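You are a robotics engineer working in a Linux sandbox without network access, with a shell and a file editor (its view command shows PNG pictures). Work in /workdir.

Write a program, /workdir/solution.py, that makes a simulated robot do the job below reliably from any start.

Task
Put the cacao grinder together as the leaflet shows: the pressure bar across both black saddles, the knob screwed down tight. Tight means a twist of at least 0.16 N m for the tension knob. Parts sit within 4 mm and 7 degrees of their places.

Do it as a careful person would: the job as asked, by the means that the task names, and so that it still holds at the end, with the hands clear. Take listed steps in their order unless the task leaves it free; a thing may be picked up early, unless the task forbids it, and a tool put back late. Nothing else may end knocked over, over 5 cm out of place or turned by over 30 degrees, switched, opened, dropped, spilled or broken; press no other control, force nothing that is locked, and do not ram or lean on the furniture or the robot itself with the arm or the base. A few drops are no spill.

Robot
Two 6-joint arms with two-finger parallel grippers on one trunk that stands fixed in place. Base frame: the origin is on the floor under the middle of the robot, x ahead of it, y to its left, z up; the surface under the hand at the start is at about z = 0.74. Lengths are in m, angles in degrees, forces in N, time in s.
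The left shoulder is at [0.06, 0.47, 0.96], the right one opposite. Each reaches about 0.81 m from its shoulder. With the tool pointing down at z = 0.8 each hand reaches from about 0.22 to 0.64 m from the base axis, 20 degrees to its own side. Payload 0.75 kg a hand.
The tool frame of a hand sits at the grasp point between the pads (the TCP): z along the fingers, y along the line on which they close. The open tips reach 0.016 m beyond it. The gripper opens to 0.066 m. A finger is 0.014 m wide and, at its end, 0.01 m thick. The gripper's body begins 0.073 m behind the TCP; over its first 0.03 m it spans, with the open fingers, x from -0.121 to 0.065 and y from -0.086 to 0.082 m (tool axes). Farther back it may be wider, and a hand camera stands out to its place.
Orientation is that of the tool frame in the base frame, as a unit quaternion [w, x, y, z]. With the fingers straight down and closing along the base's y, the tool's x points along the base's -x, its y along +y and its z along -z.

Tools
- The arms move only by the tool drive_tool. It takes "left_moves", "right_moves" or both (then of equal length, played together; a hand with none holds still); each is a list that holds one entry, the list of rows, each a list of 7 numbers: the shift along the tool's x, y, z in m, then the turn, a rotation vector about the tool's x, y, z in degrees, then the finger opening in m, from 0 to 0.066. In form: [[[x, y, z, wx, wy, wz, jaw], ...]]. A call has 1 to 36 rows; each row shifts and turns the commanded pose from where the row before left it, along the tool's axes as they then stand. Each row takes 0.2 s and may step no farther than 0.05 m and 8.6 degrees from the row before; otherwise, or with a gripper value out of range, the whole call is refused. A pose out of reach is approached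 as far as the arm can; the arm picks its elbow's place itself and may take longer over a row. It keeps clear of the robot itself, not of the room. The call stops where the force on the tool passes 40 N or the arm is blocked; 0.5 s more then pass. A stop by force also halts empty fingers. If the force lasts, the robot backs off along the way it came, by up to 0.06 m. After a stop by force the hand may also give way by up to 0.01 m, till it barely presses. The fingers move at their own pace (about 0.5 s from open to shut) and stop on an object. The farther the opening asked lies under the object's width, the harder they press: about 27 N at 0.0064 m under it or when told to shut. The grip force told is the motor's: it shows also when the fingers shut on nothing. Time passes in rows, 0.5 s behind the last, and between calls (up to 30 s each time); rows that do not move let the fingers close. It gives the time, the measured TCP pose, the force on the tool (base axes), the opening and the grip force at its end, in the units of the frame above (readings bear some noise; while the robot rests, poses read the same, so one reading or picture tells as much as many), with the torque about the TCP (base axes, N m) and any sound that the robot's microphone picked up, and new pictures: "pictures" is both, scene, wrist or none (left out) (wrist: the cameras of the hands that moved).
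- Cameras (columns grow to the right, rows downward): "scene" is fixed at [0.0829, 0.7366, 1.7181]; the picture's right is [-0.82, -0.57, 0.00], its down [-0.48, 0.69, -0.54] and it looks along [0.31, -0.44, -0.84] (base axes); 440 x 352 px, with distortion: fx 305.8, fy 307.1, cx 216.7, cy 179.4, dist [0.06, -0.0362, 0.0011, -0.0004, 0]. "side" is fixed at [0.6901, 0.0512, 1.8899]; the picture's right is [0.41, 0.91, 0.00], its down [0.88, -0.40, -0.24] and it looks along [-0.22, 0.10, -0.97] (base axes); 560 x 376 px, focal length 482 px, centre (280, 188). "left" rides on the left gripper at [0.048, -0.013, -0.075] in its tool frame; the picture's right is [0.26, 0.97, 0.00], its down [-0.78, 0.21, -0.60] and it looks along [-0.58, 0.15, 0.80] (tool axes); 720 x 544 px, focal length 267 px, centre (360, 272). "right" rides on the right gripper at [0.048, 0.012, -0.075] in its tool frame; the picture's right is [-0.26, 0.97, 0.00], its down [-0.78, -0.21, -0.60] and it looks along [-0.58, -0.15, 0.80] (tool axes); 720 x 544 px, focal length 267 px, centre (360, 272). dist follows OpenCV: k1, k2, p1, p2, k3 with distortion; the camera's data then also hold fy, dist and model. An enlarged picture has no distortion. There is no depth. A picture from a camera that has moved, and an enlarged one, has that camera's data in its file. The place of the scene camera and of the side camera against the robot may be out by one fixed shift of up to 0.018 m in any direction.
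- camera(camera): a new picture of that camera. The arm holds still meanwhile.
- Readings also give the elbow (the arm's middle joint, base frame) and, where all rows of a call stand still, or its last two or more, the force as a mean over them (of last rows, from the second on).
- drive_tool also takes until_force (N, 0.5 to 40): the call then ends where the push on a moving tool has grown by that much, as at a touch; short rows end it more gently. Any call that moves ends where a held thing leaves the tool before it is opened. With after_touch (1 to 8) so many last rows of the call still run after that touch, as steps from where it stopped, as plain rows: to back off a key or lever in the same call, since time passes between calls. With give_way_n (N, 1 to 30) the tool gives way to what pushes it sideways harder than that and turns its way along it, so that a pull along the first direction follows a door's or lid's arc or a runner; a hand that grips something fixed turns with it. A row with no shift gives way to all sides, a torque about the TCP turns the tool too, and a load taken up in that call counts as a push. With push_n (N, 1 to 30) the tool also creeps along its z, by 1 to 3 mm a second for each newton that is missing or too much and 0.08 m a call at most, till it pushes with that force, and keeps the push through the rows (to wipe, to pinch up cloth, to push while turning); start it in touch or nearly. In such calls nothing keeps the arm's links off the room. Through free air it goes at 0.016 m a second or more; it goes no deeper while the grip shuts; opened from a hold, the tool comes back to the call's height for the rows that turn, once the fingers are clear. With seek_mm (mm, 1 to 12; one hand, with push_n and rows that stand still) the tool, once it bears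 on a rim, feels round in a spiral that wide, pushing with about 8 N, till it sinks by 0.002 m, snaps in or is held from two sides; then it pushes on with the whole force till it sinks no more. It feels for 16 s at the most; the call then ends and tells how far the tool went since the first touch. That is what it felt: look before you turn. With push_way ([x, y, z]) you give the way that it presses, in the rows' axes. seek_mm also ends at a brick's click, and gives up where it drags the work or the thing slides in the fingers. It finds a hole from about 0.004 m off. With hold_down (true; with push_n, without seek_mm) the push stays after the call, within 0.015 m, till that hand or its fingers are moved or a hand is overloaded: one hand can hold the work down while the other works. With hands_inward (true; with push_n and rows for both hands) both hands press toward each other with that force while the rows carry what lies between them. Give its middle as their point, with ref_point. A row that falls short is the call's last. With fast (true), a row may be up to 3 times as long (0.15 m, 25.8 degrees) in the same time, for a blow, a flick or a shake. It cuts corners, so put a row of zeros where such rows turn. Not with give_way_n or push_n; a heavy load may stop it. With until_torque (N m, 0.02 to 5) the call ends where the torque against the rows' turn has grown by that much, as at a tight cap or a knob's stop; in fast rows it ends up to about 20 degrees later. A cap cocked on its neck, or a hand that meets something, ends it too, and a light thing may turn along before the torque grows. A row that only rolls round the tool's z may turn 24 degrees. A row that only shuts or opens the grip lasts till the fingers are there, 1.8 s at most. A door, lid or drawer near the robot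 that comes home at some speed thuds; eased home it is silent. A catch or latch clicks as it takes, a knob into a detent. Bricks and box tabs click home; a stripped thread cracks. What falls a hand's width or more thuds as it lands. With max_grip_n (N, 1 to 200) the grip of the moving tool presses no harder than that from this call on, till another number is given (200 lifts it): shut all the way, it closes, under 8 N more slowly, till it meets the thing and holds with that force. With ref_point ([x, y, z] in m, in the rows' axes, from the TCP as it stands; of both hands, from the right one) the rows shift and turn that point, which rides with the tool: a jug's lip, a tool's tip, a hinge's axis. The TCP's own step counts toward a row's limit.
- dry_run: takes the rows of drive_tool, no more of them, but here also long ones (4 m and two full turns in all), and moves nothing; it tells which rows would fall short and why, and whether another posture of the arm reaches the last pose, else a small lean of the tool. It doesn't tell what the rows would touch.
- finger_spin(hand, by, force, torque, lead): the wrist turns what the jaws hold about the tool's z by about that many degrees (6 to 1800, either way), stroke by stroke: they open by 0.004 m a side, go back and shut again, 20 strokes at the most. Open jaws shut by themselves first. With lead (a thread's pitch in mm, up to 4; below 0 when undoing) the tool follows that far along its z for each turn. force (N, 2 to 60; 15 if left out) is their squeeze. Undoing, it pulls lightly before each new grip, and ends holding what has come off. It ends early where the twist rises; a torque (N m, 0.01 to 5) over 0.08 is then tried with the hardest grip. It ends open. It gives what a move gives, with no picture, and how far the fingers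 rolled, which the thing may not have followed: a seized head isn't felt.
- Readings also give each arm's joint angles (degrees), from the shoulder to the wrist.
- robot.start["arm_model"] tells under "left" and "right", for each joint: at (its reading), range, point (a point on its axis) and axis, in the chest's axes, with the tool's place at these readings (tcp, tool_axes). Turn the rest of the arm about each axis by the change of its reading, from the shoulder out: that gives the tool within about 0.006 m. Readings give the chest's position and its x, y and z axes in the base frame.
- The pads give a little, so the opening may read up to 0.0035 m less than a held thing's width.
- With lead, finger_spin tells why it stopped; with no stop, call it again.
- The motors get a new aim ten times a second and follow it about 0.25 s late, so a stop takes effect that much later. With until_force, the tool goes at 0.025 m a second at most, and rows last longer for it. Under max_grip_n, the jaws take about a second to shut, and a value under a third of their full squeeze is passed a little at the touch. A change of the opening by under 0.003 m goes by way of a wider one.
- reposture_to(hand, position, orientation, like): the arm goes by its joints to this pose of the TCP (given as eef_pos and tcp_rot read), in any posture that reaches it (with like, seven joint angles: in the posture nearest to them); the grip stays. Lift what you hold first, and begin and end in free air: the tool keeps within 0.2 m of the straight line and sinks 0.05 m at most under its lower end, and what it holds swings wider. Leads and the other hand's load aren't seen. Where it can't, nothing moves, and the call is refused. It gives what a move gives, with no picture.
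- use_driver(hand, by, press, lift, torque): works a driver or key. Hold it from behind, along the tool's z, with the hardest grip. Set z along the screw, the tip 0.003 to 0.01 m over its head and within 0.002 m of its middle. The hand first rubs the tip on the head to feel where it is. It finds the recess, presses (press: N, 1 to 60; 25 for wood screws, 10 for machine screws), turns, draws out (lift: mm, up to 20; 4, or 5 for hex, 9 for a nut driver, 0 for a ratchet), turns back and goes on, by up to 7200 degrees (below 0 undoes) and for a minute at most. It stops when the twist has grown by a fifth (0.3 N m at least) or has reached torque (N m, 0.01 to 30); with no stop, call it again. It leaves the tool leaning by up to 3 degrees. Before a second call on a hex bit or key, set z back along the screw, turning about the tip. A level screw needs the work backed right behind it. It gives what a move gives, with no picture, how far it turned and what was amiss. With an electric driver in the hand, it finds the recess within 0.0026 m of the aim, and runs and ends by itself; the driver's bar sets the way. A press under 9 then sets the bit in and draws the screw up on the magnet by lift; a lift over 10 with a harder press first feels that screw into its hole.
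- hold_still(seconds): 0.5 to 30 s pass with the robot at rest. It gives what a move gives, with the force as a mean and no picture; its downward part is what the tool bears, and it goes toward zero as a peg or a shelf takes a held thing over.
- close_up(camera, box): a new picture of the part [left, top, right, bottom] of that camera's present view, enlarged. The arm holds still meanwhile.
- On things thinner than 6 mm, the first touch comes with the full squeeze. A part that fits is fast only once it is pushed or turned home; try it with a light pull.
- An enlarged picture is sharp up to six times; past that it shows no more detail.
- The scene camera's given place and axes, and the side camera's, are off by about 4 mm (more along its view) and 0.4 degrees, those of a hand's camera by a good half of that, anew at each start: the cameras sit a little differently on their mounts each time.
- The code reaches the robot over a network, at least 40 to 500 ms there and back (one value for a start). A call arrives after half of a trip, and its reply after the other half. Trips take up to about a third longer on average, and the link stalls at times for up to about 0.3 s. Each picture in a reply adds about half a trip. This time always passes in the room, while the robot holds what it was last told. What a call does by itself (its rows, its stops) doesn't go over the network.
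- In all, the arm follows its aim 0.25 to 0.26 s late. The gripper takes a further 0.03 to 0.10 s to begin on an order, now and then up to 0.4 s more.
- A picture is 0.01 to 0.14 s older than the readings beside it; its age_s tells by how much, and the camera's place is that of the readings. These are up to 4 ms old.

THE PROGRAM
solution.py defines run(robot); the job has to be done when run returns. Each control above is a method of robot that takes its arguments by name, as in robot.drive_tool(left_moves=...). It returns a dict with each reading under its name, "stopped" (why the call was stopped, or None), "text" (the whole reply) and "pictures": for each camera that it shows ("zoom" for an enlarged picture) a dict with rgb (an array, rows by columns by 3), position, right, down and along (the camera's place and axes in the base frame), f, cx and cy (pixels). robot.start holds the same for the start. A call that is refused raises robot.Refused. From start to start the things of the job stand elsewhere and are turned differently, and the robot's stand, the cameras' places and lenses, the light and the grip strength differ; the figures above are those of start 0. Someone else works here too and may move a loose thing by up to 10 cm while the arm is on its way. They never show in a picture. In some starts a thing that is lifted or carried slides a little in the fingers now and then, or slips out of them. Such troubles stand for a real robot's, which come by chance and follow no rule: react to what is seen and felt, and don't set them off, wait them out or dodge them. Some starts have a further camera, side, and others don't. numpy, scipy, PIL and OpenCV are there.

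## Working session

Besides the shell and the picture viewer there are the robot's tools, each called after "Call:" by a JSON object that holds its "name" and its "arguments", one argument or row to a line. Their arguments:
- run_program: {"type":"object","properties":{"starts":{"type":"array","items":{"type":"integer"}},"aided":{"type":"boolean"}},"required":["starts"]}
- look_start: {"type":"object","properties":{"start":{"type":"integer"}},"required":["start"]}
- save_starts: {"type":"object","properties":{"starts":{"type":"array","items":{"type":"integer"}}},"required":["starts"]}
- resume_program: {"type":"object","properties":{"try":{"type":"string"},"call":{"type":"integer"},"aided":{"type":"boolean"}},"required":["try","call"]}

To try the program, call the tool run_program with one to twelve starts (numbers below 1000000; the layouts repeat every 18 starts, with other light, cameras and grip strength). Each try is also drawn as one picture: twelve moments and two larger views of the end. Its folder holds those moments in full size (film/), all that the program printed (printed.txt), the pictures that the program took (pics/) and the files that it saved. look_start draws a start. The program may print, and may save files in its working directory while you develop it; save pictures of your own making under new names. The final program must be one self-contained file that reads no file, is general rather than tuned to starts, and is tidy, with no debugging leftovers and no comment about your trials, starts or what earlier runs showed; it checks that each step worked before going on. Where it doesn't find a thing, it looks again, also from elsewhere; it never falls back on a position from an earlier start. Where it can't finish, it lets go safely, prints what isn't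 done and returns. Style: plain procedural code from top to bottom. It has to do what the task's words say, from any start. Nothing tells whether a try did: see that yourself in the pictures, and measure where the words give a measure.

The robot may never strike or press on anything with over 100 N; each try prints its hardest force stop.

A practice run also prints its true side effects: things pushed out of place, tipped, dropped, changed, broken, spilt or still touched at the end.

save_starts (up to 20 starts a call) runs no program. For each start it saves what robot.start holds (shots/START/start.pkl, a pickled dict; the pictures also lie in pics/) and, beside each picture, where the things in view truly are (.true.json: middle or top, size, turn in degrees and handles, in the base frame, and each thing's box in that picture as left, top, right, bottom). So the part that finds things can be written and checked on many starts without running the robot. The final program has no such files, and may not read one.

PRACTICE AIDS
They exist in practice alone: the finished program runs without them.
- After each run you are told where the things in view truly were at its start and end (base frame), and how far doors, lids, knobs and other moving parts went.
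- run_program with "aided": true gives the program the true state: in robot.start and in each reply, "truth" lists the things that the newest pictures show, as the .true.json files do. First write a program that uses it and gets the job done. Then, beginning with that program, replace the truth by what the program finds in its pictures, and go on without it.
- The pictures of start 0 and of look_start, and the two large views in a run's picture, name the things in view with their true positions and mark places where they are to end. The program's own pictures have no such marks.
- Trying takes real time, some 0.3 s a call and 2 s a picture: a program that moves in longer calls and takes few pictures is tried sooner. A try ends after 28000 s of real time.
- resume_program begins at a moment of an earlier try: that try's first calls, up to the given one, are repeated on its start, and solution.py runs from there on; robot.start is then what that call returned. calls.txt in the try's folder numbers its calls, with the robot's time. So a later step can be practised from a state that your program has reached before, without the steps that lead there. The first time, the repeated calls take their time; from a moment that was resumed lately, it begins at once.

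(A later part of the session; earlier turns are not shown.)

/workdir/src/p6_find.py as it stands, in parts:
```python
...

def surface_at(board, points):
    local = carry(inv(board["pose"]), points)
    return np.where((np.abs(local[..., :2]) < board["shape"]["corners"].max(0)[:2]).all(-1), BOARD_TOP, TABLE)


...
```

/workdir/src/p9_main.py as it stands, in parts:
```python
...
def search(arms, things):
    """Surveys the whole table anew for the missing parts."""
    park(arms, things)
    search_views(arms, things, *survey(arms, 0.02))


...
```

```bash
cd /workdir; ls runs/056_start205/film runs/056_start205/pics | head -150 | tr '\n' ' '; awk '{print $1,$2,$4}' runs/056_start205/calls.txt | sed -n 170,330p | tr '\n' ';'; sed -n 1,200p dev/harness.py
```

```text
runs/056_start205/film: 00_0s.png 01_26s.png 02_55s.png 03_89s.png 04_116s.png 05_155s.png 06_246s.png 07_358s.png 08_451s.png 09_564s.png 10_743s.png 11_888s.png  runs/056_start205/pics: 000_left.json 000_left.png 000_right.json 000_right.png 000_scene.json 000_scene.png 000_side.json 000_side.png 007_zoom.json 007_zoom.png 009_zoom.json 009_zoom.png 011_zoom.json 011_zoom.png 016_zoom.json 016_zoom.png 018_zoom.json 018_zoom.png 020_zoom.json 020_zoom.png 024_zoom.json 024_zoom.png 026_zoom.json 026_zoom.png 028_zoom.json 028_zoom.png 030_zoom.json 030_zoom.png 034_zoom.json 034_zoom.png 036_zoom.json 036_zoom.png 039_zoom.json 039_zoom.png 042_zoom.json 042_zoom.png 044_zoom.json 044_zoom.png 047_zoom.json 047_zoom.png 050_zoom.json 050_zoom.png 053_zoom.json 053_zoom.png 055_zoom.json 055_zoom.png 059_zoom.json 059_zoom.png 061_zoom.json 061_zoom.png 063_zoom.json 063_zoom.png 067_zoom.json 067_zoom.png 069_zoom.json 069_zoom.png 071_zoom.json 071_zoom.png 076_zoom.json 076_zoom.png 078_zoom.json 078_zoom.png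 080_zoom.json 080_zoom.png 085_zoom.json 085_zoom.png 087_zoom.json 087_zoom.png 089_zoom.json 089_zoom.png 093_zoom.json 093_zoom.png 095_zoom.json 095_zoom.png 097_zoom.json 097_zoom.png 102_zoom.json 102_zoom.png 104_zoom.json 104_zoom.png 106_zoom.json 106_zoom.png 109_zoom.json 109_zoom.png 112_zoom.json 112_zoom.png 114_zoom.json 114_zoom.png 117_zoom.json 117_zoom.png 120_zoom.json 120_zoom.png 122_zoom.json 122_zoom.png 124_zoom.json 124_zoom.png 128_zoom.json 128_zoom.png 130_zoom.json 130_zoom.png 132_zoom.json 132_zoom.png 136_zoom.json 136_zoom.png 138_zoom.json 138_zoom.png 140_zoom.json 140_zoom.png 144_zoom.json 144_zoom.png 146_zoom.json 146_zoom.png 148_zoom.json 148_zoom.png 150_zoom.json 150_zoom.png 154_zoom.json 154_zoom.png 156_zoom.json 156_zoom.png 158_zoom.json 158_zoom.png 165_zoom.json 165_zoom.png 167_zoom.json 167_zoom.png 171_zoom.json 171_zoom.png 173_zoom.json 173_zoom.png 179_zoom.json 179_zoom.png 194_zoom.json 194_zoom.png 203_zoom.json 170 262.4 drive_tool;171 263.7 drive_tool;172 264.8 drive_tool;173 266.1 drive_tool;174 268.3 drive_tool;175 269.4 drive_tool;176 269.6 close_up;177 270.9 hold_still;178 271.1 close_up;179 272.4 hold_still;180 295.0 drive_tool;181 295.9 reposture_to;182 296.1 close_up;183 297.4 hold_still;184 297.6 close_up;185 298.9 hold_still;186 300.6 drive_tool;187 301.9 drive_tool;188 303.1 drive_tool;189 305.4 drive_tool;190 306.5 drive_tool;191 308.8 drive_tool;192 317.1 drive_tool;193 318.0 reposture_to;194 318.2 close_up;195 319.5 hold_still;196 320.9 drive_tool;197 322.2 drive_tool;198 323.4 drive_tool;199 324.7 drive_tool;200 326.9 drive_tool;201 328.2 drive_tool;202 328.4 close_up;203 329.7 hold_still;204 329.9 close_up;205 331.2 hold_still;206 331.4 close_up;207 332.7 hold_still;208 357.8 drive_tool;209 360.7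 drive_tool;210 361.6 reposture_to;211 361.8 close_up;212 363.1 hold_still;213 364.8 drive_tool;214 365.9 drive_tool;215 367.1 drive_tool;216 368.2 drive_tool;217 369.5 drive_tool;218 375.4 drive_tool;219 376.4 reposture_to;220 377.3 reposture_to;221 378.8 drive_tool;222 380.5 drive_tool;223 387.6 drive_tool;224 388.5 reposture_to;225 388.7 close_up;226 390.0 hold_still;227 390.2 close_up;228 391.5 hold_still;229 394.8 drive_tool;230 395.7 reposture_to;231 395.9 close_up;232 397.2 hold_still;233 397.4 close_up;234 398.7 hold_still;235 427.6 drive_tool;236 428.5 reposture_to;237 428.7 close_up;238 430.0 hold_still;239 432.1 drive_tool;240 433.6 drive_tool;241 434.8 drive_tool;242 435.9 drive_tool;243 437.0 drive_tool;244 438.1 drive_tool;245 439.2 drive_tool;246 440.3 drive_tool;247 442.4 drive_tool;248 444.0 drive_tool;249 450.8 drive_tool;250 451.7 reposture_to;251 453.3 drive_tool;252 455.2 drive_tool;253 456.3 drive_tool;254 462.1 drive_tool;255 463.0 reposture_to;256 463.2 close_up;257 464.5 hold_still;258 464.7 close_up;259 466.0 hold_still;260 471.5 drive_tool;261 472.4 reposture_to;262 472.6 close_up;263 473.9 hold_still;264 474.1 close_up;265 475.4 hold_still;266 475.6 close_up;267 476.9 hold_still;268 480.7 drive_tool;269 481.6 reposture_to;270 481.8 close_up;271 483.1 hold_still;272 483.3 close_up;273 484.6 hold_still;274 490.3 drive_tool;275 491.2 reposture_to;276 491.4 close_up;277 492.7 hold_still;278 492.9 close_up;279 494.2 hold_still;280 504.8 drive_tool;281 505.7 reposture_to;282 505.9 close_up;283 507.2 hold_still;284 511.6 drive_tool;285 512.5 reposture_to;286 512.7 close_up;287 514.0 hold_still;288 514.2 close_up;289 515.5 hold_still;290 518.4 drive_tool;291 519.3 reposture_to;292 519.5 close_up;293 520.8 hold_still;294 521.0 close_up;295 522.3 hold_still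;296 535.0 drive_tool;297 535.9 reposture_to;298 536.1 close_up;299 537.4 hold_still;300 540.7 drive_tool;301 541.6 reposture_to;302 541.8 close_up;303 543.1 hold_still;304 543.3 close_up;305 544.6 hold_still;306 547.1 drive_tool;307 548.0 reposture_to;308 548.2 close_up;309 549.5 hold_still;310 549.7 close_up;311 551.0 hold_still;312 564.4 drive_tool;313 565.3 reposture_to;314 565.5 close_up;315 566.8 hold_still;316 571.6 drive_tool;317 572.5 reposture_to;318 572.7 close_up;319 574.0 hold_still;320 574.2 close_up;321 575.5 hold_still;322 575.7 close_up;323 577.0 hold_still;324 580.2 drive_tool;325 581.1 reposture_to;326 581.3 close_up;327 582.6 hold_still;328 582.8 close_up;329 584.1 hold_still;330 597.0 drive_tool;"""Dev harness: logging, checkpoints. exec'd into solution's globals after src."""
import pickle,os,time,sys
np.set_printoptions(precision=2,suppress=True,linewidth=200)
LOG=open('log.txt','w'); CALLS=[0]; NOW=[0.0]; PIC=[0]; LAST={}
def log(*a): print(f'[{CALLS[0]} {NOW[0]:.0f}]',*a,file=LOG,flush=True)
class Proxy:
    def __init__(s,r): s._r=r; s.start=r.start; s.Refused=r.Refused
    def __getattr__(s,n):
        f=getattr(s._r,n)
        def g(**k):
            CALLS[0]+=1; r=f(**k); NOW[0]=r.get('t',NOW[0])
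            if r.get('truth'): LAST['truth']=r['truth']
            if r.get('stopped'): log('STOPPED',n,r['stopped'])
            t=r.get('text','')
            for line in t.split('\n'):
                if 'sound' in line or 'heard' in line or 'microphone' in line: log('SOUND',line)
            return r
        return g
def d6(T,p=None):
    p=np.zeros(3) if p is None else p
    return f'{((carry(T,p)-p)*1000).round(1)} {rotvec(T).round(1)}'
def overlay(tag,views,scenes,blockers=()):
    for v in views:
        im=v['rgb'].copy()
        for scene,col in scenes:
            P,_,_,_=seen_edges(v,scene,list(blockers)+v.get('blockers',[]),500)
            for u in project(v,P): cv2.circle(im,(int(u[0]*16),int(u[1]*16)),12,col,-1,cv2.LINE_AA,4)
        os.makedirs('ov',exist_ok=True); PIC[0]+=1; cv2.imwrite(f'ov/{CALLS[0]:03d}_{PIC[0]}_{tag}.jpg',im[...,::-1],[1,88])
def wrap(name):
    def deco(f):
        real=globals()[name]; globals()[name]=lambda *a,**k:f(real,*a,**k)
    return deco
def strip(t): return {k:v for k,v in t.items() if k not in('top',) and (k!='shape' or t['name']=='leaflet')}
def dump_case(tag,views,things,**more):
    os.makedirs('cases',exist_ok=True)
    V=[{'jpg':cv2.imencode('.png',v['rgb'])[1],**{k:v[k] for k in('pose','f','centre','tool','opening','q','torque')},'hand':v['arm']['hand']} for v in views]
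    pickle.dump((V,[strip(t) for t in things],more),open(f'cases/{CALLS[0]:03d}_{tag}.pkl','wb'))
@wrap('refit')
def _(real,thing,views,things,prior,reach):
    pose,share=real(thing,views,things,prior,reach)
    log('  refit',thing['name'],d6(pose@inv(thing['pose']),middle(thing)),round(share,2)); return pose,share
@wrap('fit_lying')
def _(real,*a):
    r=real(*a); LAST['share']=r[0]; return r
@wrap('check_lying')
def _(real,thing,views,things):
    dump_case('lying_'+thing['name'],views,things,index=[t is thing for t in things].index(True))
    T=thing['pose']; r=real(thing,views,things)
    if r is not None: log('  lying',thing['name'],d6(r@inv(T),middle(thing)),'vs flat',d6(r@inv(thing['pose']),middle(thing)),round(LAST['share'],2))
    overlay('lying_'+thing['name'],views,[([(thing['shape'],T if r is None else r)],(255,0,255))],placed(all_but(things,thing))); return r
@wrap('check_hold')
def _(real,arm,views,things):
    h=arm['hold']; dump_case('hold_'+arm['held']['name'],views,things,hold=h,index=[t is arm['held'] for t in things].index(True))
    r=real(arm,views,things); log('  hold change (tool axes)',d6(arm['hold']@inv(h),PAD),r)
    overlay('hold_'+arm['held']['name'],views,[(placed([arm['held']]),(255,0,255))]); return r
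@wrap('check_carrier')
def _(real,carrier,views,things):
    T=carrier['pose']; dump_case('carrier',views,things); r=real(carrier,views,things); log('  carrier',carrier['name'],d6(carrier['pose']@inv(T),T[:3,3]+0.15*UP*(carrier['name']=='base')),r)
    overlay('carrier',views,[(placed([carrier]+[t for t in things if t.get('seated') and t is not carrier]),(0,255,255))],placed(all_but(things))); return r
@wrap('settle')
def _(real,arm,T,point,*a,**k):
    e=lambda:((carry(tool_pose(arm),point)-carry(T,point))*1000).round(1)
    e0,c=e(),CALLS[0]; r=real(arm,T,point,*a,**k); log('  settle',e0,'->',e(),rotvec(tool_pose(arm)@inv(T)).round(1),CALLS[0]-c); return r
@wrap('move_vertically')
def _(real,arm,T,*a,**k):
    r=real(arm,T,*a,**k); log('   vert z',round(T[2,3]*1000,1),((carry(tool_pose(arm),PAD)-carry(T,PAD))*1000).round(1),'F',arm['reply'][arm['hand']+'_wrist_force'],'w',round(arm['opening']*1000,1),'lag',(arm['aim']-arm['q']).round(1)); return r
@wrap('set_jaw')
def _(real,arm,o):
    r=real(arm,o); log('  jaw',round(o*1000,1),round(arm['opening']*1000,1),arm['reply'][arm['hand']+'_gripper_force']); return r
@wrap('grasp')
def _(real,arm):
    s=globals()['send']; W=[]
    def spy(*a,**k):
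        r=s(*a,**k); W.append((round(arm['opening']*1000,1),arm['reply'][arm['hand']+'_gripper_force'])); return r
    globals()['send']=spy; real(arm); globals()['send']=s; log('  jaw 0 ',W)
@wrap('order')
def _(real,arm,aim):
    T=tool_pose(arm); real(arm,aim); d=(tool_pose(arm)-T)[:3,3]*1000
    if norm(d)>1: log('  order moved',d.round(1))
@wrap('travel')
def _(real,arm,things,T):
    r=real(arm,things,T); log('  travel',arm['hand'],r,d6(tool_pose(arm)@inv(T),T[:3,3]),'q',arm['q'].round()); return r
@wrap('lower')
def _(real,arm,target,point,*a):
    r=real(arm,target,point,*a); log('  lower',(-offset(arm,above(arm,target,0),point)*[1e3,1e3,1e3,1,1,1]).round(1),'F',arm['reply'][arm['hand']+'_wrist_force']); LAST['lower']=target,point; return r
@wrap('feel_in')
def _(real,arm):
    r=real(arm); target,point=LAST['lower']; log('  felt',(-offset(arm,above(arm,target,0),point)*[1e3,1e3,1e3,1,1,1]).round(1),'w',round(arm['opening']*1000,1)); return r
def checkpoint(arms,things,**more):
    os.makedirs('cp',exist_ok=True)
    A=[{k:v for k,v in a.items() if k not in('robot','reply','held')} for a in arms]
    pickle.dump((A,[strip(t) for t in things],more,CALLS[0]),open(f'cp/{CALLS[0]}.pkl','wb')); log('CHECKPOINT',CALLS[0],more)
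def restore(robot,path):
    A,things,more,CALLS[0]=pickle.load(open(path,'rb'))
    for t in things: t.setdefault('shape',SHAPES.get(t['name']))
    for a in A: a.update(robot=robot,held=None)
    return A,things,more
def preloaded(robot):
    s=int(os.getcwd().split('start')[-1]); E,P=pickle.load(open(f'/workdir/dev/cal/{s}.pkl','rb')); X=pickle.load(open(f'/workdir/dev/cal/pre{s}.pkl','rb'))
    arms=[make_arm(robot,h) for h in('left','right')]
    for a in arms: a.update(X[0][a['hand']]); sync(a,ready_joints(a))
    things=X[1]
    for t in things: t.setdefault('shape',SHAPES.get(t['name']))
    return arms,things
def tilt(T): return round(np.degrees(np.arccos(min(1,-T[2,2]))))*(1 if T[2,0]>0 else -1)

def true_near(thing):
    L=[t for t in LAST.get('truth',[]) if t['name'].split()[-1]==thing['name']]
    return min(([round(c*1000) for c in t['centre']]+[t.get('tilt'),t.get('yaw')] for t in L),key=lambda c:norm(np.array(c[:3])/1000-middle(thing)),default=None)
@wrap('carry_out')
def _(real,p,arms,things):
    x=p['thing']; log('PLAN',x['name'],p['arm']['hand'],round(p['cost'],1),'final' if p['final'] else 'relay','tilt',tilt(p['from']@p['grip']),tilt(p['to']@p['grip']),'w',round(p['width']*1000),'from',(middle(x)*1000).round(),'to',(carry(p['to'],x['shape']['middle'])*1000).round(),'cpu',round(time.process_time()))
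    r=real(p,arms,things); log('DONE' if r is None else 'TROUBLE',x['name'],r or '','seated' if x.get('seated') else '',true_near(x) or ''); return r
@wrap('pick_up')
def _(real,p,things):
    r=real(p,things); log(' pick',r); return r
@wrap('bring_over')
def _(real,p,things):
    r=real(p,things); log(' over',r); return r
@wrap('lay_down')
def _(real,*a):
    log('LAY DOWN'); return real(*a)
@wrap('is_seated')
def _(real,arms,things,x,goal,views):
    r=real(arms,things,x,goal,views); v=LAST['view']; log(' is_seated',r); dump_case('seated_'+x['name'],[v],things,index=[t is x for t in things].index(True)); overlay('seated_'+x['name'],[v],[(placed([x]),(255,0,255))],placed(all_but(things,x))); return r
@wrap('enlarged')
def _(real,*a):
    T=tool_pose(a[0]); LAST['view']=real(*a); d=(tool_pose(a[0])-T)[:3,3]*1000
    if norm(d)>0.6: log('  crept',d.round(1))
    return LAST['view']
@wrap('look_at')
def _(real,arms,things,point,radius,earlier=()):
    r=real(arms,things,point,radius,earlier); log('  look_at',(point*1000).round(),round(radius*1000),len(r))
    if r: dump_case('look',r,things,point=point,radius=radius,tone=[(a['grey'],a['vivid']) for a in arms])
    return r
@wrap('inspect')
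def _(real,arms,things,spot,names):
    n=len(things); real(arms,things,spot,names); log('INSPECT',(spot*1000).round(),names,'->',[(t['name'],(middle(t)*1000).round(),round(t['share'],2)) for t in things[n:]])
@wrap('find_parts')
def _(real,wide,views,things):
    n=len(things); real(wide,views,things); log('FOUND',[f"{t['name'][:4]} {(middle(t)[:2]*1000).round().astype(int)} {t.get('share',0):.2f}" for t in things[n:]],'missing',missing(things))
@wrap('find_big_again')
def _(real,arms,things,thing):
    T=thing['pose']; r=real(arms,things,thing); log('BIG AGAIN',thing['name'],r,d6(thing['pose']@inv(T),T[:3,3])); return r
@wrap('pull_base')
def _(real,arms,things,tool,way):
    log('PULL',way*1000,tilt(tool)); f=globals()['follow']
    def spy(arm,path,pace=1,*a,**k):
        r=f(arm,path,pace,*a,**k)
        if pace==0.1: log('  pulled',r,d6(tool_pose(arm)@inv(tool),tool[:3,3]),arm['reply']['left_wrist_force'])
        return r
    globals()['follow']=spy; real(arms,things,tool,way); globals()['follow']=f
@wrap('survey')
def _(real,arms,*a):
    w,s=real(arms,*a); os.makedirs('cases',exist_ok=True)
    pickle.dump(([{'jpg':cv2.imencode('.jpg',v['rgb'],[1,97])[1],**{k:v[k] for k in('f','centre','opening','q','torque')},'hand':v['arm']['hand']} for v in w+s],{a['hand']:a['eye'] for a in arms}),open(f'cases/{CALLS[0]:03d}_survey.pkl','wb')); log('SURVEY'); return w,s


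@wrap('stroke')
def _(real,arm,shaft,tool,start,end,*a,**k):
    r=real(arm,shaft,tool,start,end,*a,**k); log('  stroke',round(start),round(end),r,'T',arm['reply'][arm['hand']+'_torque'],'F',arm['reply'][arm['hand']+'_wrist_force'],'q6',round(arm['q'][5]),'at',(carry(inv(shaft)@tool_pose(arm),[0,0,0.008])*1000).round(1),'tilt',tilt(tool)); return r
@wrap('turn_knob')
def _(real,arm,shaft,tool,span,idle):
    log(' knob truly',true_near({'name':'knob','shape':SHAPES['knob'],'pose':tool})); r=real(arm,shaft,tool,span,idle); log(' tight',r,idle); return r
@wrap('screw_down')
def _(real,arms,arm,knob,things):
    r=real(arms,arm,knob,things); log('SCREW',r,d6(inv(named(things,'base')[0]['pose'])@knob['pose'])); return r
@wrap('start_thread')
def _(real,*a):
    r=real(*a); log(' THREAD',r); return r
@wrap('is_home')
def _(real,p,things,point):
    r=real(p,things,point); log(' home' if r else ' NOT HOME',round(astray(p['arm'],p['to'],point)*1000,1)); return r
@wrap('square_cradle')
def _(real,p,arms,things):
    y=lambda:round((rotvec(named(things,'base')[0]['pose']@inv(named(things,'cradle')[0]['pose']))[2]+90)%180-90,1)
    y0,c=y(),CALLS[0]; real(p,arms,things); log('SQUARE',y0,'->',y(),CALLS[0]-c)
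@wrap('find_fixtures')
def _(real,w,v,things):
    real(w,v,things); log('FIXTURES',[(t['name'],(middle(t)*1000).round()) for t in named(things,'holder','rest')])

@wrap('board_end')
def _(real,*a):
    r=real(*a); log('board end',round(r*1000)); return r
@wrap('map_big_things')
def _(real,arms,*a):
    things,S=real(arms,*a); log('BIG',[(t['name'],(t['pose'][:2,3]*1000).round(),sum(s['thing'] is t and s['miss']<8 for s in S),sum(s['thing'] is t for s in S)) for t in things]); return things,S
def traced(name):
    @wrap(name)
    def _(real,*a):
        try: return real(*a)
        except Exception:
            import traceback; log('EXCEPTION',traceback.format_exc()); raise
traced('work')
@wrap('fit_part')
def _(real,arms,things,name):
    checkpoint(arms,things,step=len(STEPS)-len(open_steps(things))); r=real(arms,things,name)
    if not r: log('GAVE UP',name)
    return r
@wrap('make_way')
```

```bash
cd /workdir; python - <<'E'
from PIL import Image, ImageDraw
import glob
R='runs/056_start205/'
fs=[R+'film/07_358s.png',R+'film/08_451s.png']+[f for c in (211,225,227,231,237,256,258) for f in glob.glob(R+f'pics/{c-0:03d}_zoom.png')+glob.glob(R+f'pics/{c+1:03d}_zoom.png')]
print(fs)
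W=Image.new('RGB',(1500,1134))
for i,f in enumerate(fs[:9]):
    im=Image.open(f).convert('RGB').resize((500,378)); ImageDraw.Draw(im).text((4,4),f.split('/')[-1],fill=(255,255,0)); W.paste(im,(i%3*500,i//3*378))
W.save('/tmp/a.png')
E
```

```text
['runs/056_start205/film/07_358s.png', 'runs/056_start205/film/08_451s.png', 'runs/056_start205/pics/212_zoom.png', 'runs/056_start205/pics/231_zoom.png', 'runs/056_start205/pics/256_zoom.png', 'runs/056_start205/pics/258_zoom.png']
```

View /tmp/a.png

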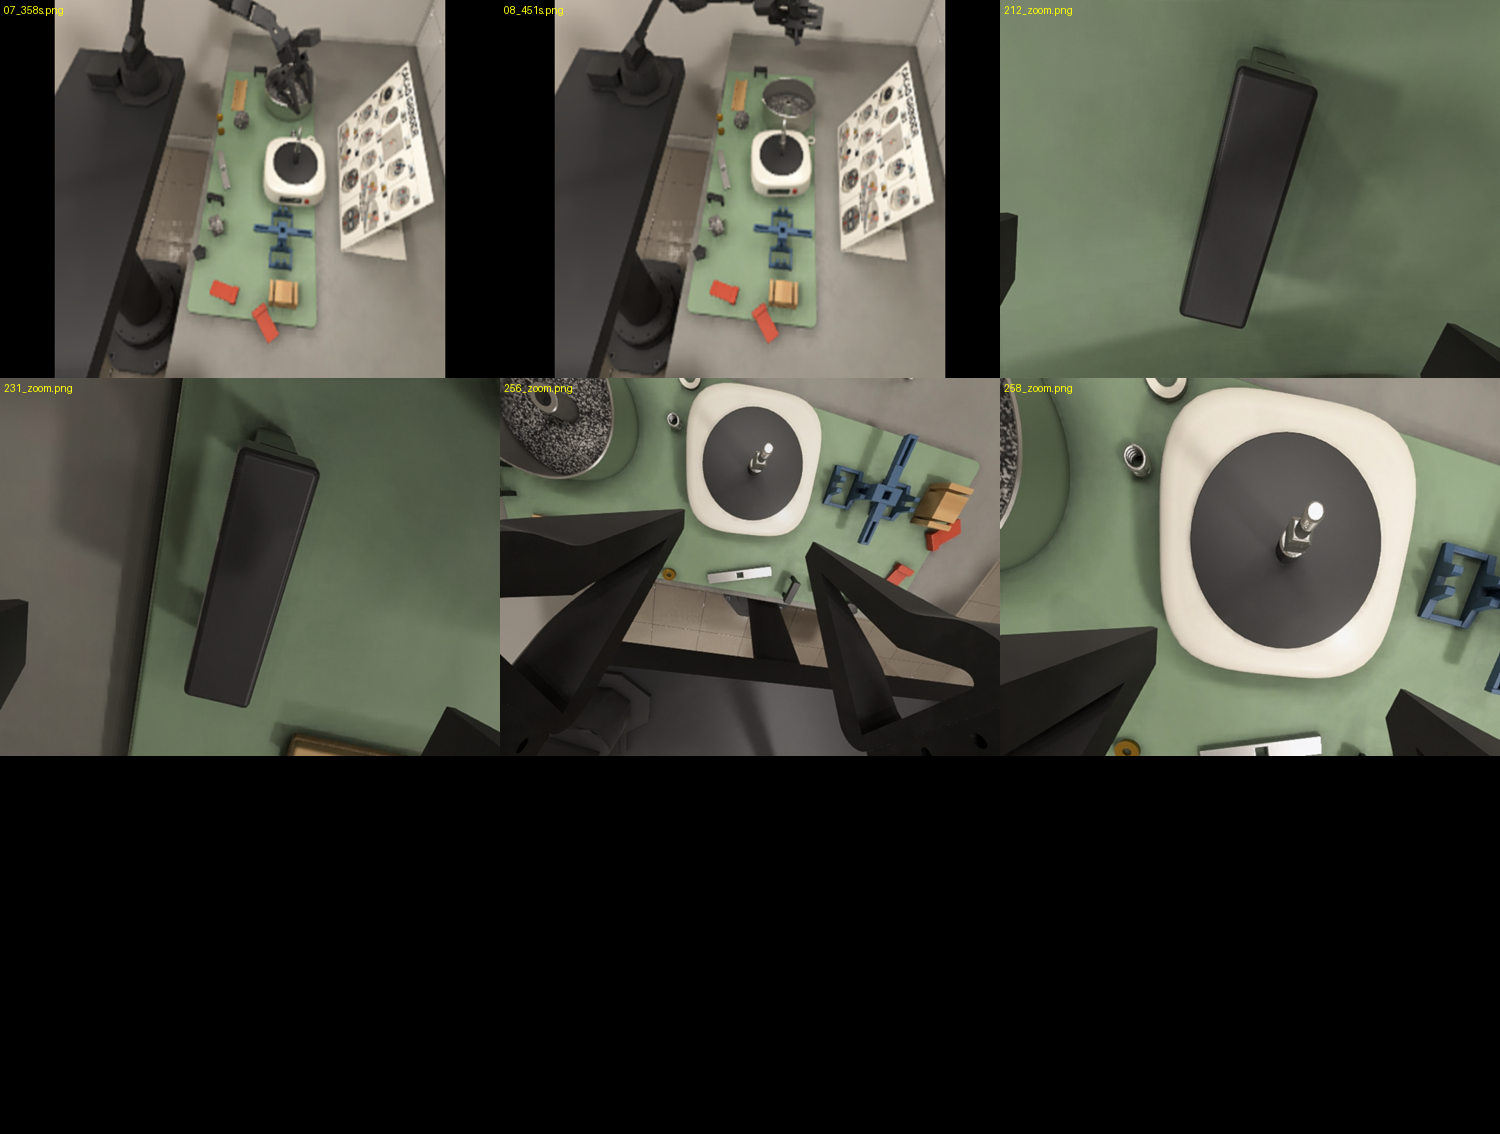

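```bash
cd /workdir; ls runs/056_start205/pics | grep png | awk -F_ '$1>278' | tr '\n' ' '; echo; awk '{print $1,$2,$4}' runs/056_start205/calls.txt | sed -n 330,495p | sed 's/drive_tool/d/;s/reposture_to/r/;s/close_up/c/;s/hold_still/h/' | tr '\n' ';'; python - <<'E'
from PIL import Image, ImageDraw
import glob
R='runs/056_start205/'
fs=[f for f in sorted(glob.glob(R+'pics/*_zoom.png')) if int(f.split('/')[-1][:3])>278]
W=Image.new('RGB',(1600,242*((len(fs)+4)//5)))
for i,f in enumerate(fs):
    im=Image.open(f).convert('RGB').resize((320,242)); ImageDraw.Draw(im).text((4,4),f.split('/')[-1],fill=(255,255,0)); W.paste(im,(i%5*320,i//5*242))
W.save('/tmp/a.png'); print(W.size)
E
```

```text
290_zoom.png 292_zoom.png 296_zoom.png 298_zoom.png 301_zoom.png 305_zoom.png 307_zoom.png 311_zoom.png 313_zoom.png 318_zoom.png 322_zoom.png 324_zoom.png 328_zoom.png 330_zoom.png 335_zoom.png 339_zoom.png 341_zoom.png 345_zoom.png 347_zoom.png 352_zoom.png 356_zoom.png 358_zoom.png 360_zoom.png 364_zoom.png 366_zoom.png 371_zoom.png 375_zoom.png 377_zoom.png 381_zoom.png 383_zoom.png 387_zoom.png 392_zoom.png 394_zoom.png 398_zoom.png 400_zoom.png 404_zoom.png 409_zoom.png 411_zoom.png 415_zoom.png 417_zoom.png 421_zoom.png 425_zoom.png 427_zoom.png 432_zoom.png 434_zoom.png 438_zoom.png 442_zoom.png 444_zoom.png 448_zoom.png 450_zoom.png 455_zoom.png 459_zoom.png 461_zoom.png 465_zoom.png 467_zoom.png 471_zoom.png 475_zoom.png 477_zoom.png 482_zoom.png 484_zoom.png 488_zoom.png 492_zoom.png 494_zoom.png 496_zoom.png 500_zoom.png 502_zoom.png 507_zoom.png 511_zoom.png 513_zoom.png 517_zoom.png 519_zoom.png 521_zoom.png 525_zoom.png 529_zoom.png 531_zoom.png 536_zoom.png 538_zoom.png 
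330 597.0 d;331 597.9 r;332 598.1 c;333 599.4 h;334 604.0 d;335 604.9 r;336 605.1 c;337 606.4 h;338 606.6 c;339 607.9 h;340 610.7 d;341 611.6 r;342 611.8 c;343 613.1 h;344 613.3 c;345 614.6 h;346 627.6 d;347 628.5 r;348 628.7 c;349 630.0 h;350 633.0 d;351 634.0 r;352 634.1 c;353 635.5 h;354 635.6 c;355 637.0 h;356 639.7 d;357 640.7 r;358 640.9 c;359 642.2 h;360 642.4 c;361 643.7 h;362 654.9 d;363 655.8 r;364 656.0 c;365 657.3 h;366 661.8 d;367 662.7 r;368 662.9 c;369 664.2 h;370 664.4 c;371 665.7 h;372 668.3 d;373 669.2 r;374 669.4 c;375 670.7 h;376 670.9 c;377 672.2 h;378 685.2 d;379 686.1 r;380 686.3 c;381 687.6 h;382 690.6 d;383 691.5 r;384 691.7 c;385 693.0 h;386 693.2 c;387 694.6 h;388 697.1 d;389 698.1 r;390 698.2 c;391 699.5 h;392 699.7 c;393 701.0 h;394 712.4 d;395 713.3 r;396 713.5 c;397 714.8 h;398 719.5 d;399 720.4 r;400 720.6 c;401 721.9 h;402 722.1 c;403 723.4 h;404 726.1 d;405 727.1 r;406 727.3 c;407 728.6 h;408 728.8 c;409 730.1 h;410 742.6 d;411 743.5 r;412 743.7 c;413 745.0 h;414 747.9 d;415 748.8 r;416 749.0 c;417 750.3 h;418 750.5 c;419 751.8 h;420 754.4 d;421 755.3 r;422 755.5 c;423 756.8 h;424 757.0 c;425 758.3 h;426 770.5 d;427 771.5 r;428 771.7 c;429 773.0 h;430 775.8 d;431 776.8 r;432 777.0 c;433 778.3 h;434 778.5 c;435 779.8 h;436 782.3 d;437 783.2 r;438 783.5 c;439 784.8 h;440 785.0 c;441 786.3 h;442 799.7 d;443 800.6 r;444 800.8 c;445 802.1 h;446 806.8 d;447 807.6 r;448 807.9 c;449 809.2 h;450 809.4 c;451 810.7 h;452 810.9 c;453 812.2 h;454 815.3 d;455 816.2 r;456 816.4 c;457 817.7 h;458 817.9 c;459 819.2 h;460 834.4 d;461 835.3 r;462 835.5 c;463 836.8 h;464 840.0 d;465 841.0 r;466 841.2 c;467 842.5 h;468 842.7 c;469 844.0 h;470 846.7 d;471 847.7 r;472 847.9 c;473 849.2 h;474 849.4 c;475 850.7 h;476 850.9 c;477 852.2 h;478 865.6 d;479 866.5 r;480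 866.7 c;481 868.0 h;482 872.7 d;483 873.6 r;484 873.8 c;485 875.1 h;486 875.3 c;487 876.6 h;488 879.7 d;489 880.6 r;490 880.8 c;491 882.1 h;492 882.3 c;493 883.6 h;494 887.0 d;495 888.0 r;(1600, 3872)
```

View /tmp/a.png

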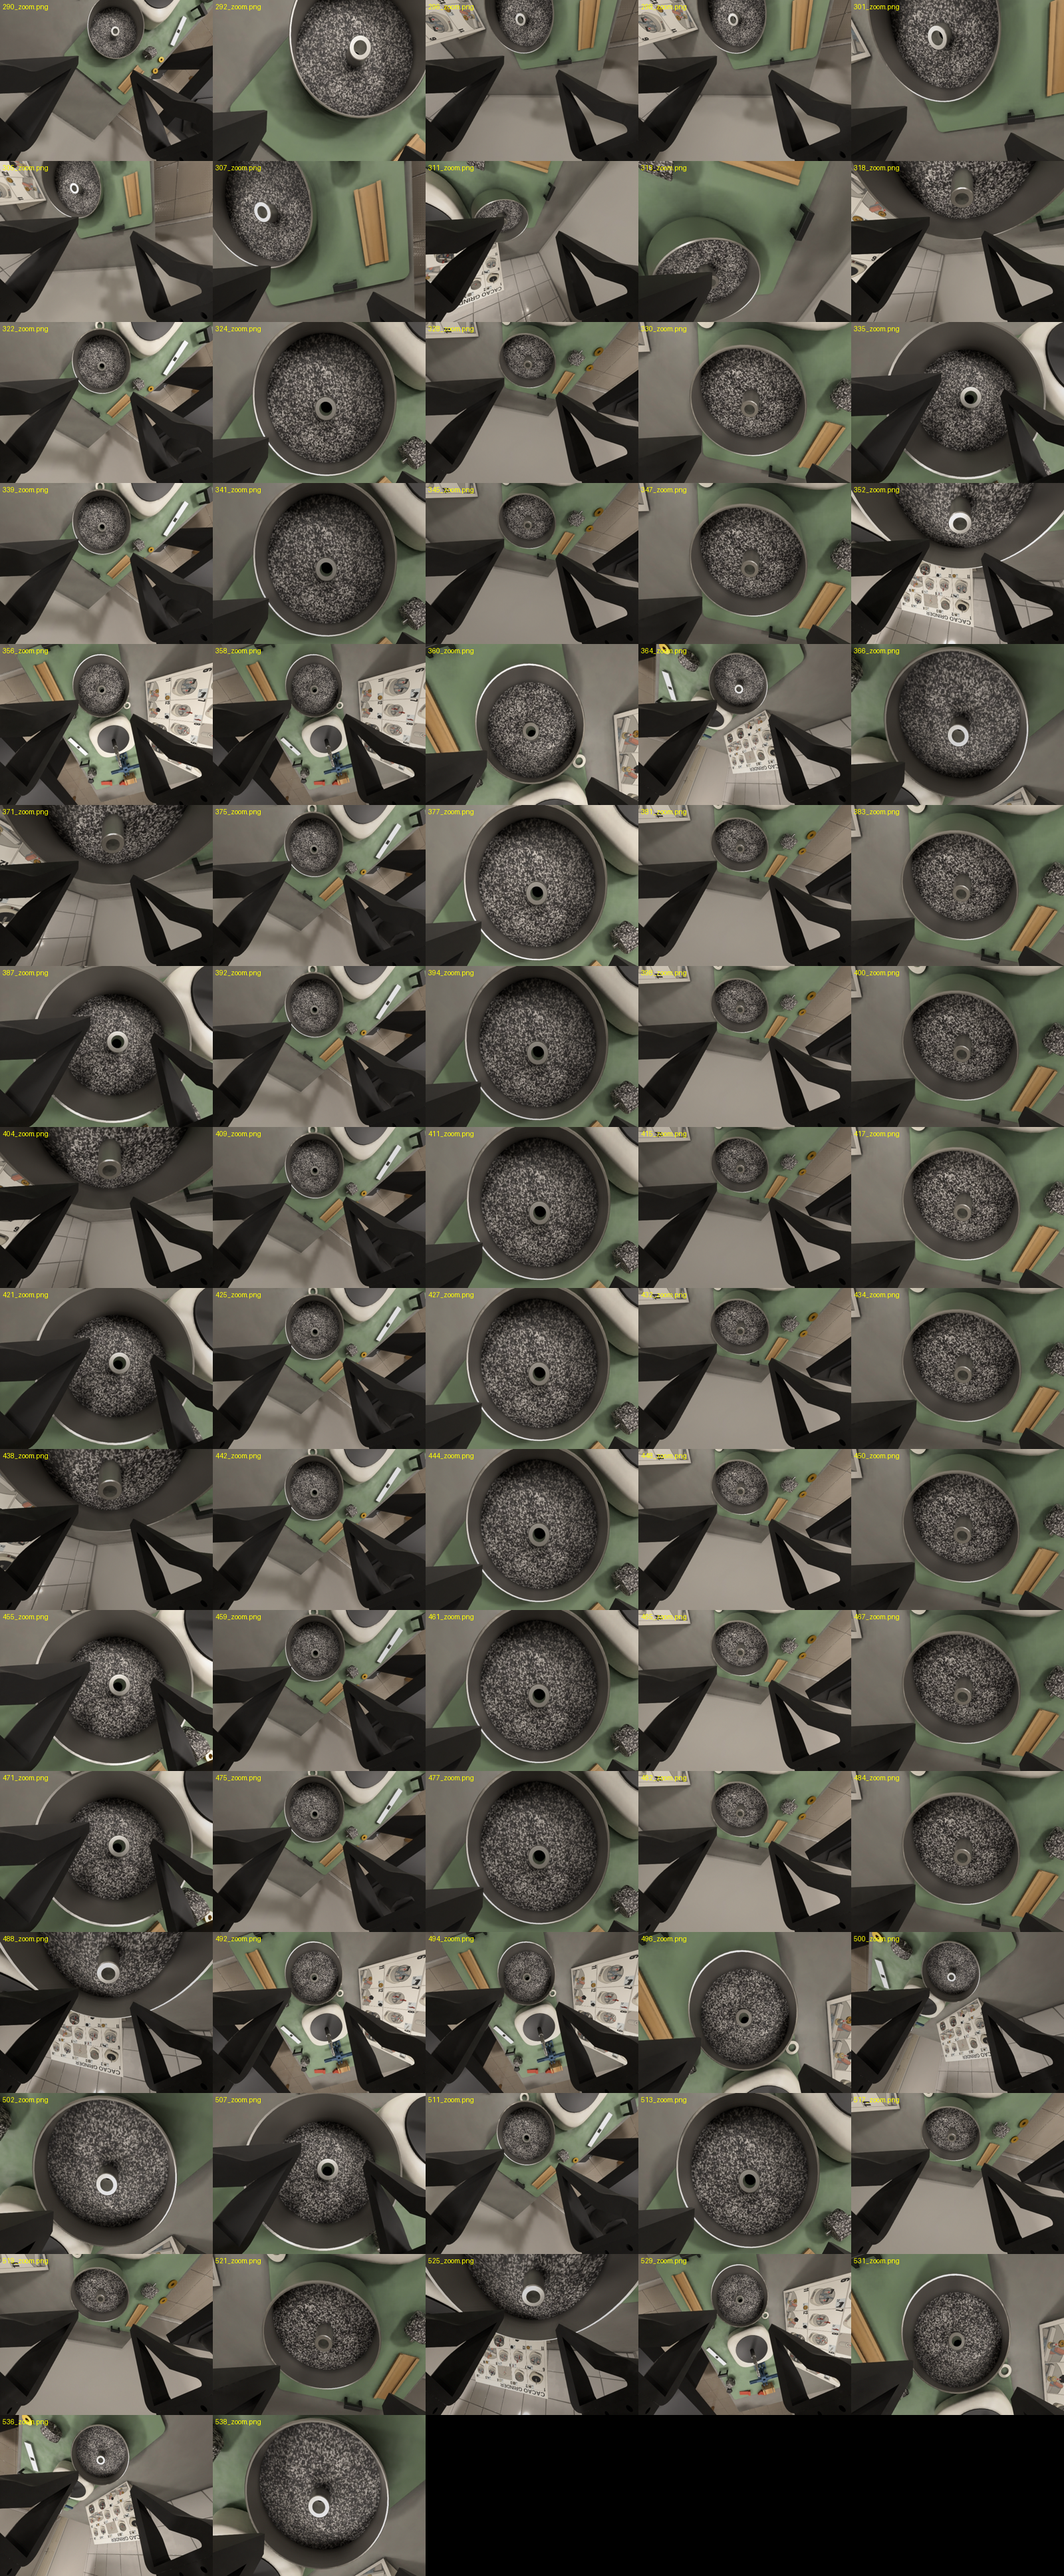

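```bash
cd /workdir; grep -n "^def \|^[A-Z_, ]* = " src/p6_find.py; python - <<'E'
import re
s=open('/workdir/src/p6_find.py').read()
for n in ('upright','resting','put_at','fit_lying','surface_at','enough','all_but','covered','overlap'):
    m=re.search(r'^def '+n+r'\(.*?(?=^\S)',s.replace('def '+n+'(','def '+n+'(',1)+'\nX',re.S|re.M)
    i=s.find('def '+n+'('); j=s.find('\n\n\n',i); print(s[i:j] if i>=0 else n+' ?'); print()
i=s.find('RESTS = '); print(s[i-200:i+900])
E
sed -n 200,260p dev/harness.py
```

```text
5:CELL = 3 * MM
6:GRID = np.stack(np.meshgrid(np.arange(0.2, 0.85, CELL), np.arange(-0.5, 0.95, CELL), indexing="ij"), -1)
7:TONES = np.float32([[1 / 3, -0.5, 1], [1 / 3, 1, 0], [1 / 3, -0.5, -1]])
10:RESTS = {
24:def any_tilts(name):
31:def make_thing(name, pose):
35:def named(things, *names):
39:def all_but(things, *left_out):
44:def forget_pictures(views):
51:def surface_at(board, points):
56:def resting(shape, R, spot, surface):
62:def upright(T, height):
66:def shows(view, points, things):
75:def tones(view, pixels):
80:def from_above(view, height, things=()):
89:def soften(image, sigma):
93:def mean_from_above(views, height, things=()):
102:def balance_colours(arm, views):
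111:def rough_spots(views):
129:def find_board(views, things):
142:def map_big_things(arms, wide, sharp):
165:def stand_out(views, board, things):
183:def clear_views(views, point, radius, things, count):
198:def look_of(thing, views, others):
214:def stone_blackened(view, point):
228:def lying_prior():
233:def laid_flat(shape, T, board):
241:def fit_lying(shape, T, views, board, blockers, reach):
252:def put_at(thing, T, board):
259:def best_guess(shape, guesses, witnesses, views, blockers):
270:def identify(name, spot, reach, views, board, others, leaning=False):
279:            R = rot(z=yaw) @ rot(*tilt)
280:            T = resting(shape, R, spot, spot[2])
293:LOOKS = {
299:WOOD = (-0.5, -0.4, 1.6), (0.6, 0.9, 5)
300:GRAINY = {"runner": 0.25, "spring": 0.15}  # stone and coils look grainy, and show fewer of their edges by this share
303:def find_fixtures(wide, views, things):
318:def find_leaflet(odd, board):
333:def promising_spots(odd, height, board, things):
342:def covered(spot, things, margin=4 * MM):
347:def kinds_by_colour(spot, views, things):
356:def has_its_colour(thing, views, others, margin=0.0):
362:def try_kind(name, spot, views, board, things, least=0.38, leaning=False):
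373:def missing(things):
377:def find_parts(wide, views, things):
403:def doubt(thing):
408:def enough(thing):
413:def overlap(thing, other):
421:def face_front(base, views, things):
def upright(T, height):
    return frame(swing(T[:3, 2], UP) @ T[:3, :3], (*T[:2, 3], height))

def resting(shape, R, spot, surface):
    """The pose in which the shape, turned by R, lies on the surface with its middle over the spot."""
    centre = R @ shape["middle"]
    return frame(R, (spot[0] - centre[0], spot[1] - centre[1], surface - (shape["corners"] @ R[2]).min()))

def put_at(thing, T, board):
    """Sets the thing's pose, exactly on its surface unless one side of it clearly lies higher than the other."""
    flat = laid_flat(thing["shape"], T, board)
    leans = flat is None or np.ptp(thing["shape"]["corners"] @ (flat - T)[2, :3]) > 8 * MM
    thing["pose"] = T if leans else flat

def fit_lying(shape, T, views, board, blockers, reach):
    """The share of edges found and the pose in which a loose thing is seen; it lies flat unless it clearly doesn't."""
    motion, share = best_fit(views, [(shape, T)], lying_prior(), reach, blockers)
    results = [(share, share, motion @ T)]
    for flat in (laid_flat(shape, motion @ T, board), laid_flat(shape, T, board)):
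        if flat is not None:
            motion, share = best_fit(views, [(shape, flat)], spread((8, 8, 1), (0.5, 0.5, 15)), reach, blockers)
            results.append((share + 0.07, share, motion @ flat))
    return max(results, key=lambda result: result[0])[1:]

def surface_at(board, points):
    local = carry(inv(board["pose"]), points)
    return np.where((np.abs(local[..., :2]) < board["shape"]["corners"].max(0)[:2]).all(-1), BOARD_TOP, TABLE)

def enough(thing):
    """The share of its edges that must be found for a thing to count as seen."""
    return {"runner": 0.25, "spring": 0.3, "bar": 0.34}.get(thing["name"], 0.42)

def all_but(things, *left_out):
    """The things that stand on the board or the table, apart from these."""
    return [thing for thing in things if not any(thing is other for other in left_out) and thing["name"] != "board"]

def covered(spot, things, margin=4 * MM):
    return any(cv2.pointPolygonTest(cv2.convexHull(np.float32(carry(T, shape["corners"])[:, :2])),
                                    spot[:2].tolist(), True) > -margin for shape, T in placed(things))

def overlap(thing, other):
    """Whether the two take up the same room, by a good part of the smaller one."""
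    small, big = sorted((thing, other), key=lambda one: one["shape"]["reach"])
    points = carry(inv(big["pose"]) @ small["pose"], (small["shape"]["corners"] + small["shape"]["middle"]) / 2)
    planes = ConvexHull(big["shape"]["corners"]).equations
    return ((points @ planes[:, :3].T + planes[:, 3]).max(1) < 0).mean() > 0.3

 3, -0.5, 1], [1 / 3, 1, 0], [1 / 3, -0.5, -1]])
# The ways in which each kind of thing can lie: its tilt (a rotation vector), and after how many degrees about
# the vertical it looks the same again.
RESTS = {
    "ring": [((0, 0, 0), 1), ((40, 0, 0), 360), ((90, 0, 0), 180)],
    "seat": [((0, 0, 0), 1), ((40, 0, 0), 360), ((90, 0, 0), 180)],
    "spring": [((0, 0, 0), 1), ((90, 0, 0), 180)],
    "knob": [((0, 0, 0), 72), ((180, 0, 0), 72), ((0, -60, 0), 360), ((0, -90, 0), 360)],
    "runner": [((0, 90, 0), 180), ((25, 0, 0), 360)],
    "saddle": [((0, 0, 0), 180), ((180, 0, 0), 180), ((90, 0, 0), 360), ((0, 18, 0), 360), ((0, 90, 0), 360)],
    "scraper": [((85, 0, 0), 360), ((0, 0, 0), 180), ((180, 0, 0), 180), ((0, 88, 0), 360), ((97, 0, 0), 360)],
    "bar": [((0, 0, 0), 180), ((90, 0, 0), 180)],
    "cradle": [((0, 0, 0), 180)], "drum": [((0, 0, 0), 1)], "base": [((0, 0, 0), 90)],
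    "holder": [((0, 0, 0), 180)], "rest": [((0, 0, 0), 180)],
}


def any_tilts(name):
    """Tilts spread over all directions, like those of RESTS, for a part that may lean on something."""
    peri
@wrap('make_way')
def _(real,arms,things):
    checkpoint(arms,things,step=-1); return real(arms,things)

MOVES=open('moves.pkl','wb')
@wrap('send')
def _(real,arm,aims,pace=1.0,rest=0,**k):
    before=arm['q']; r=real(arm,aims,pace,rest,**k)
    if len(aims) and r:
        import inspect as I; pickle.dump(dict(call=CALLS[0],hand=arm['hand'],before=before,q=arm['q'],aim=arm['aim'],prev=aims[-2] if len(aims)>1 else None,way=arm['way'],load=arm['load'],pace=pace,torque=gravity_torque(arm,arm['q']),bare=gravity_torque({**arm,'load':0.0},arm['q']),lead=lead(arm,arm['q'],arm['way']),stack=[f.function for f in I.stack(0)[1:9] if f.function not in('_','<lambda>')]),MOVES); MOVES.flush()
    return r

@wrap('plan_drag')
def _(real,arms,things,x):
    r=real(arms,things,x); log('DRAG PLAN',x['name'],(middle(x)*1000).round(),r and (r[0]['hand'],tilt(r[1]),(carry(inv(x['pose'])@r[1],PAD)*1000).round(),(r[2][[4,8],:2,3]*1000).round().tolist())); return r
@wrap('drag')
def _(real,arms,things,x):
    checkpoint(arms,things,step=len(STEPS)-len(open_steps(things))); f=globals()['follow']
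    def spy(arm,path,*a,**k):
        r=f(arm,path,*a,**k)
        if a[:1]==(0.1,): log('  dragged',r,d6(tool_pose(arm)@inv(tool_pose(arm,path[-1])),carry(tool_pose(arm),PAD)),arm['reply'][arm['hand']+'_wrist_force'])
        return r
    globals()['follow']=spy
    try: r=real(arms,things,x)
    finally: globals()['follow']=f
    log('DRAGGED',r,(middle(x)*1000).round(),true_near(x)); return r
```

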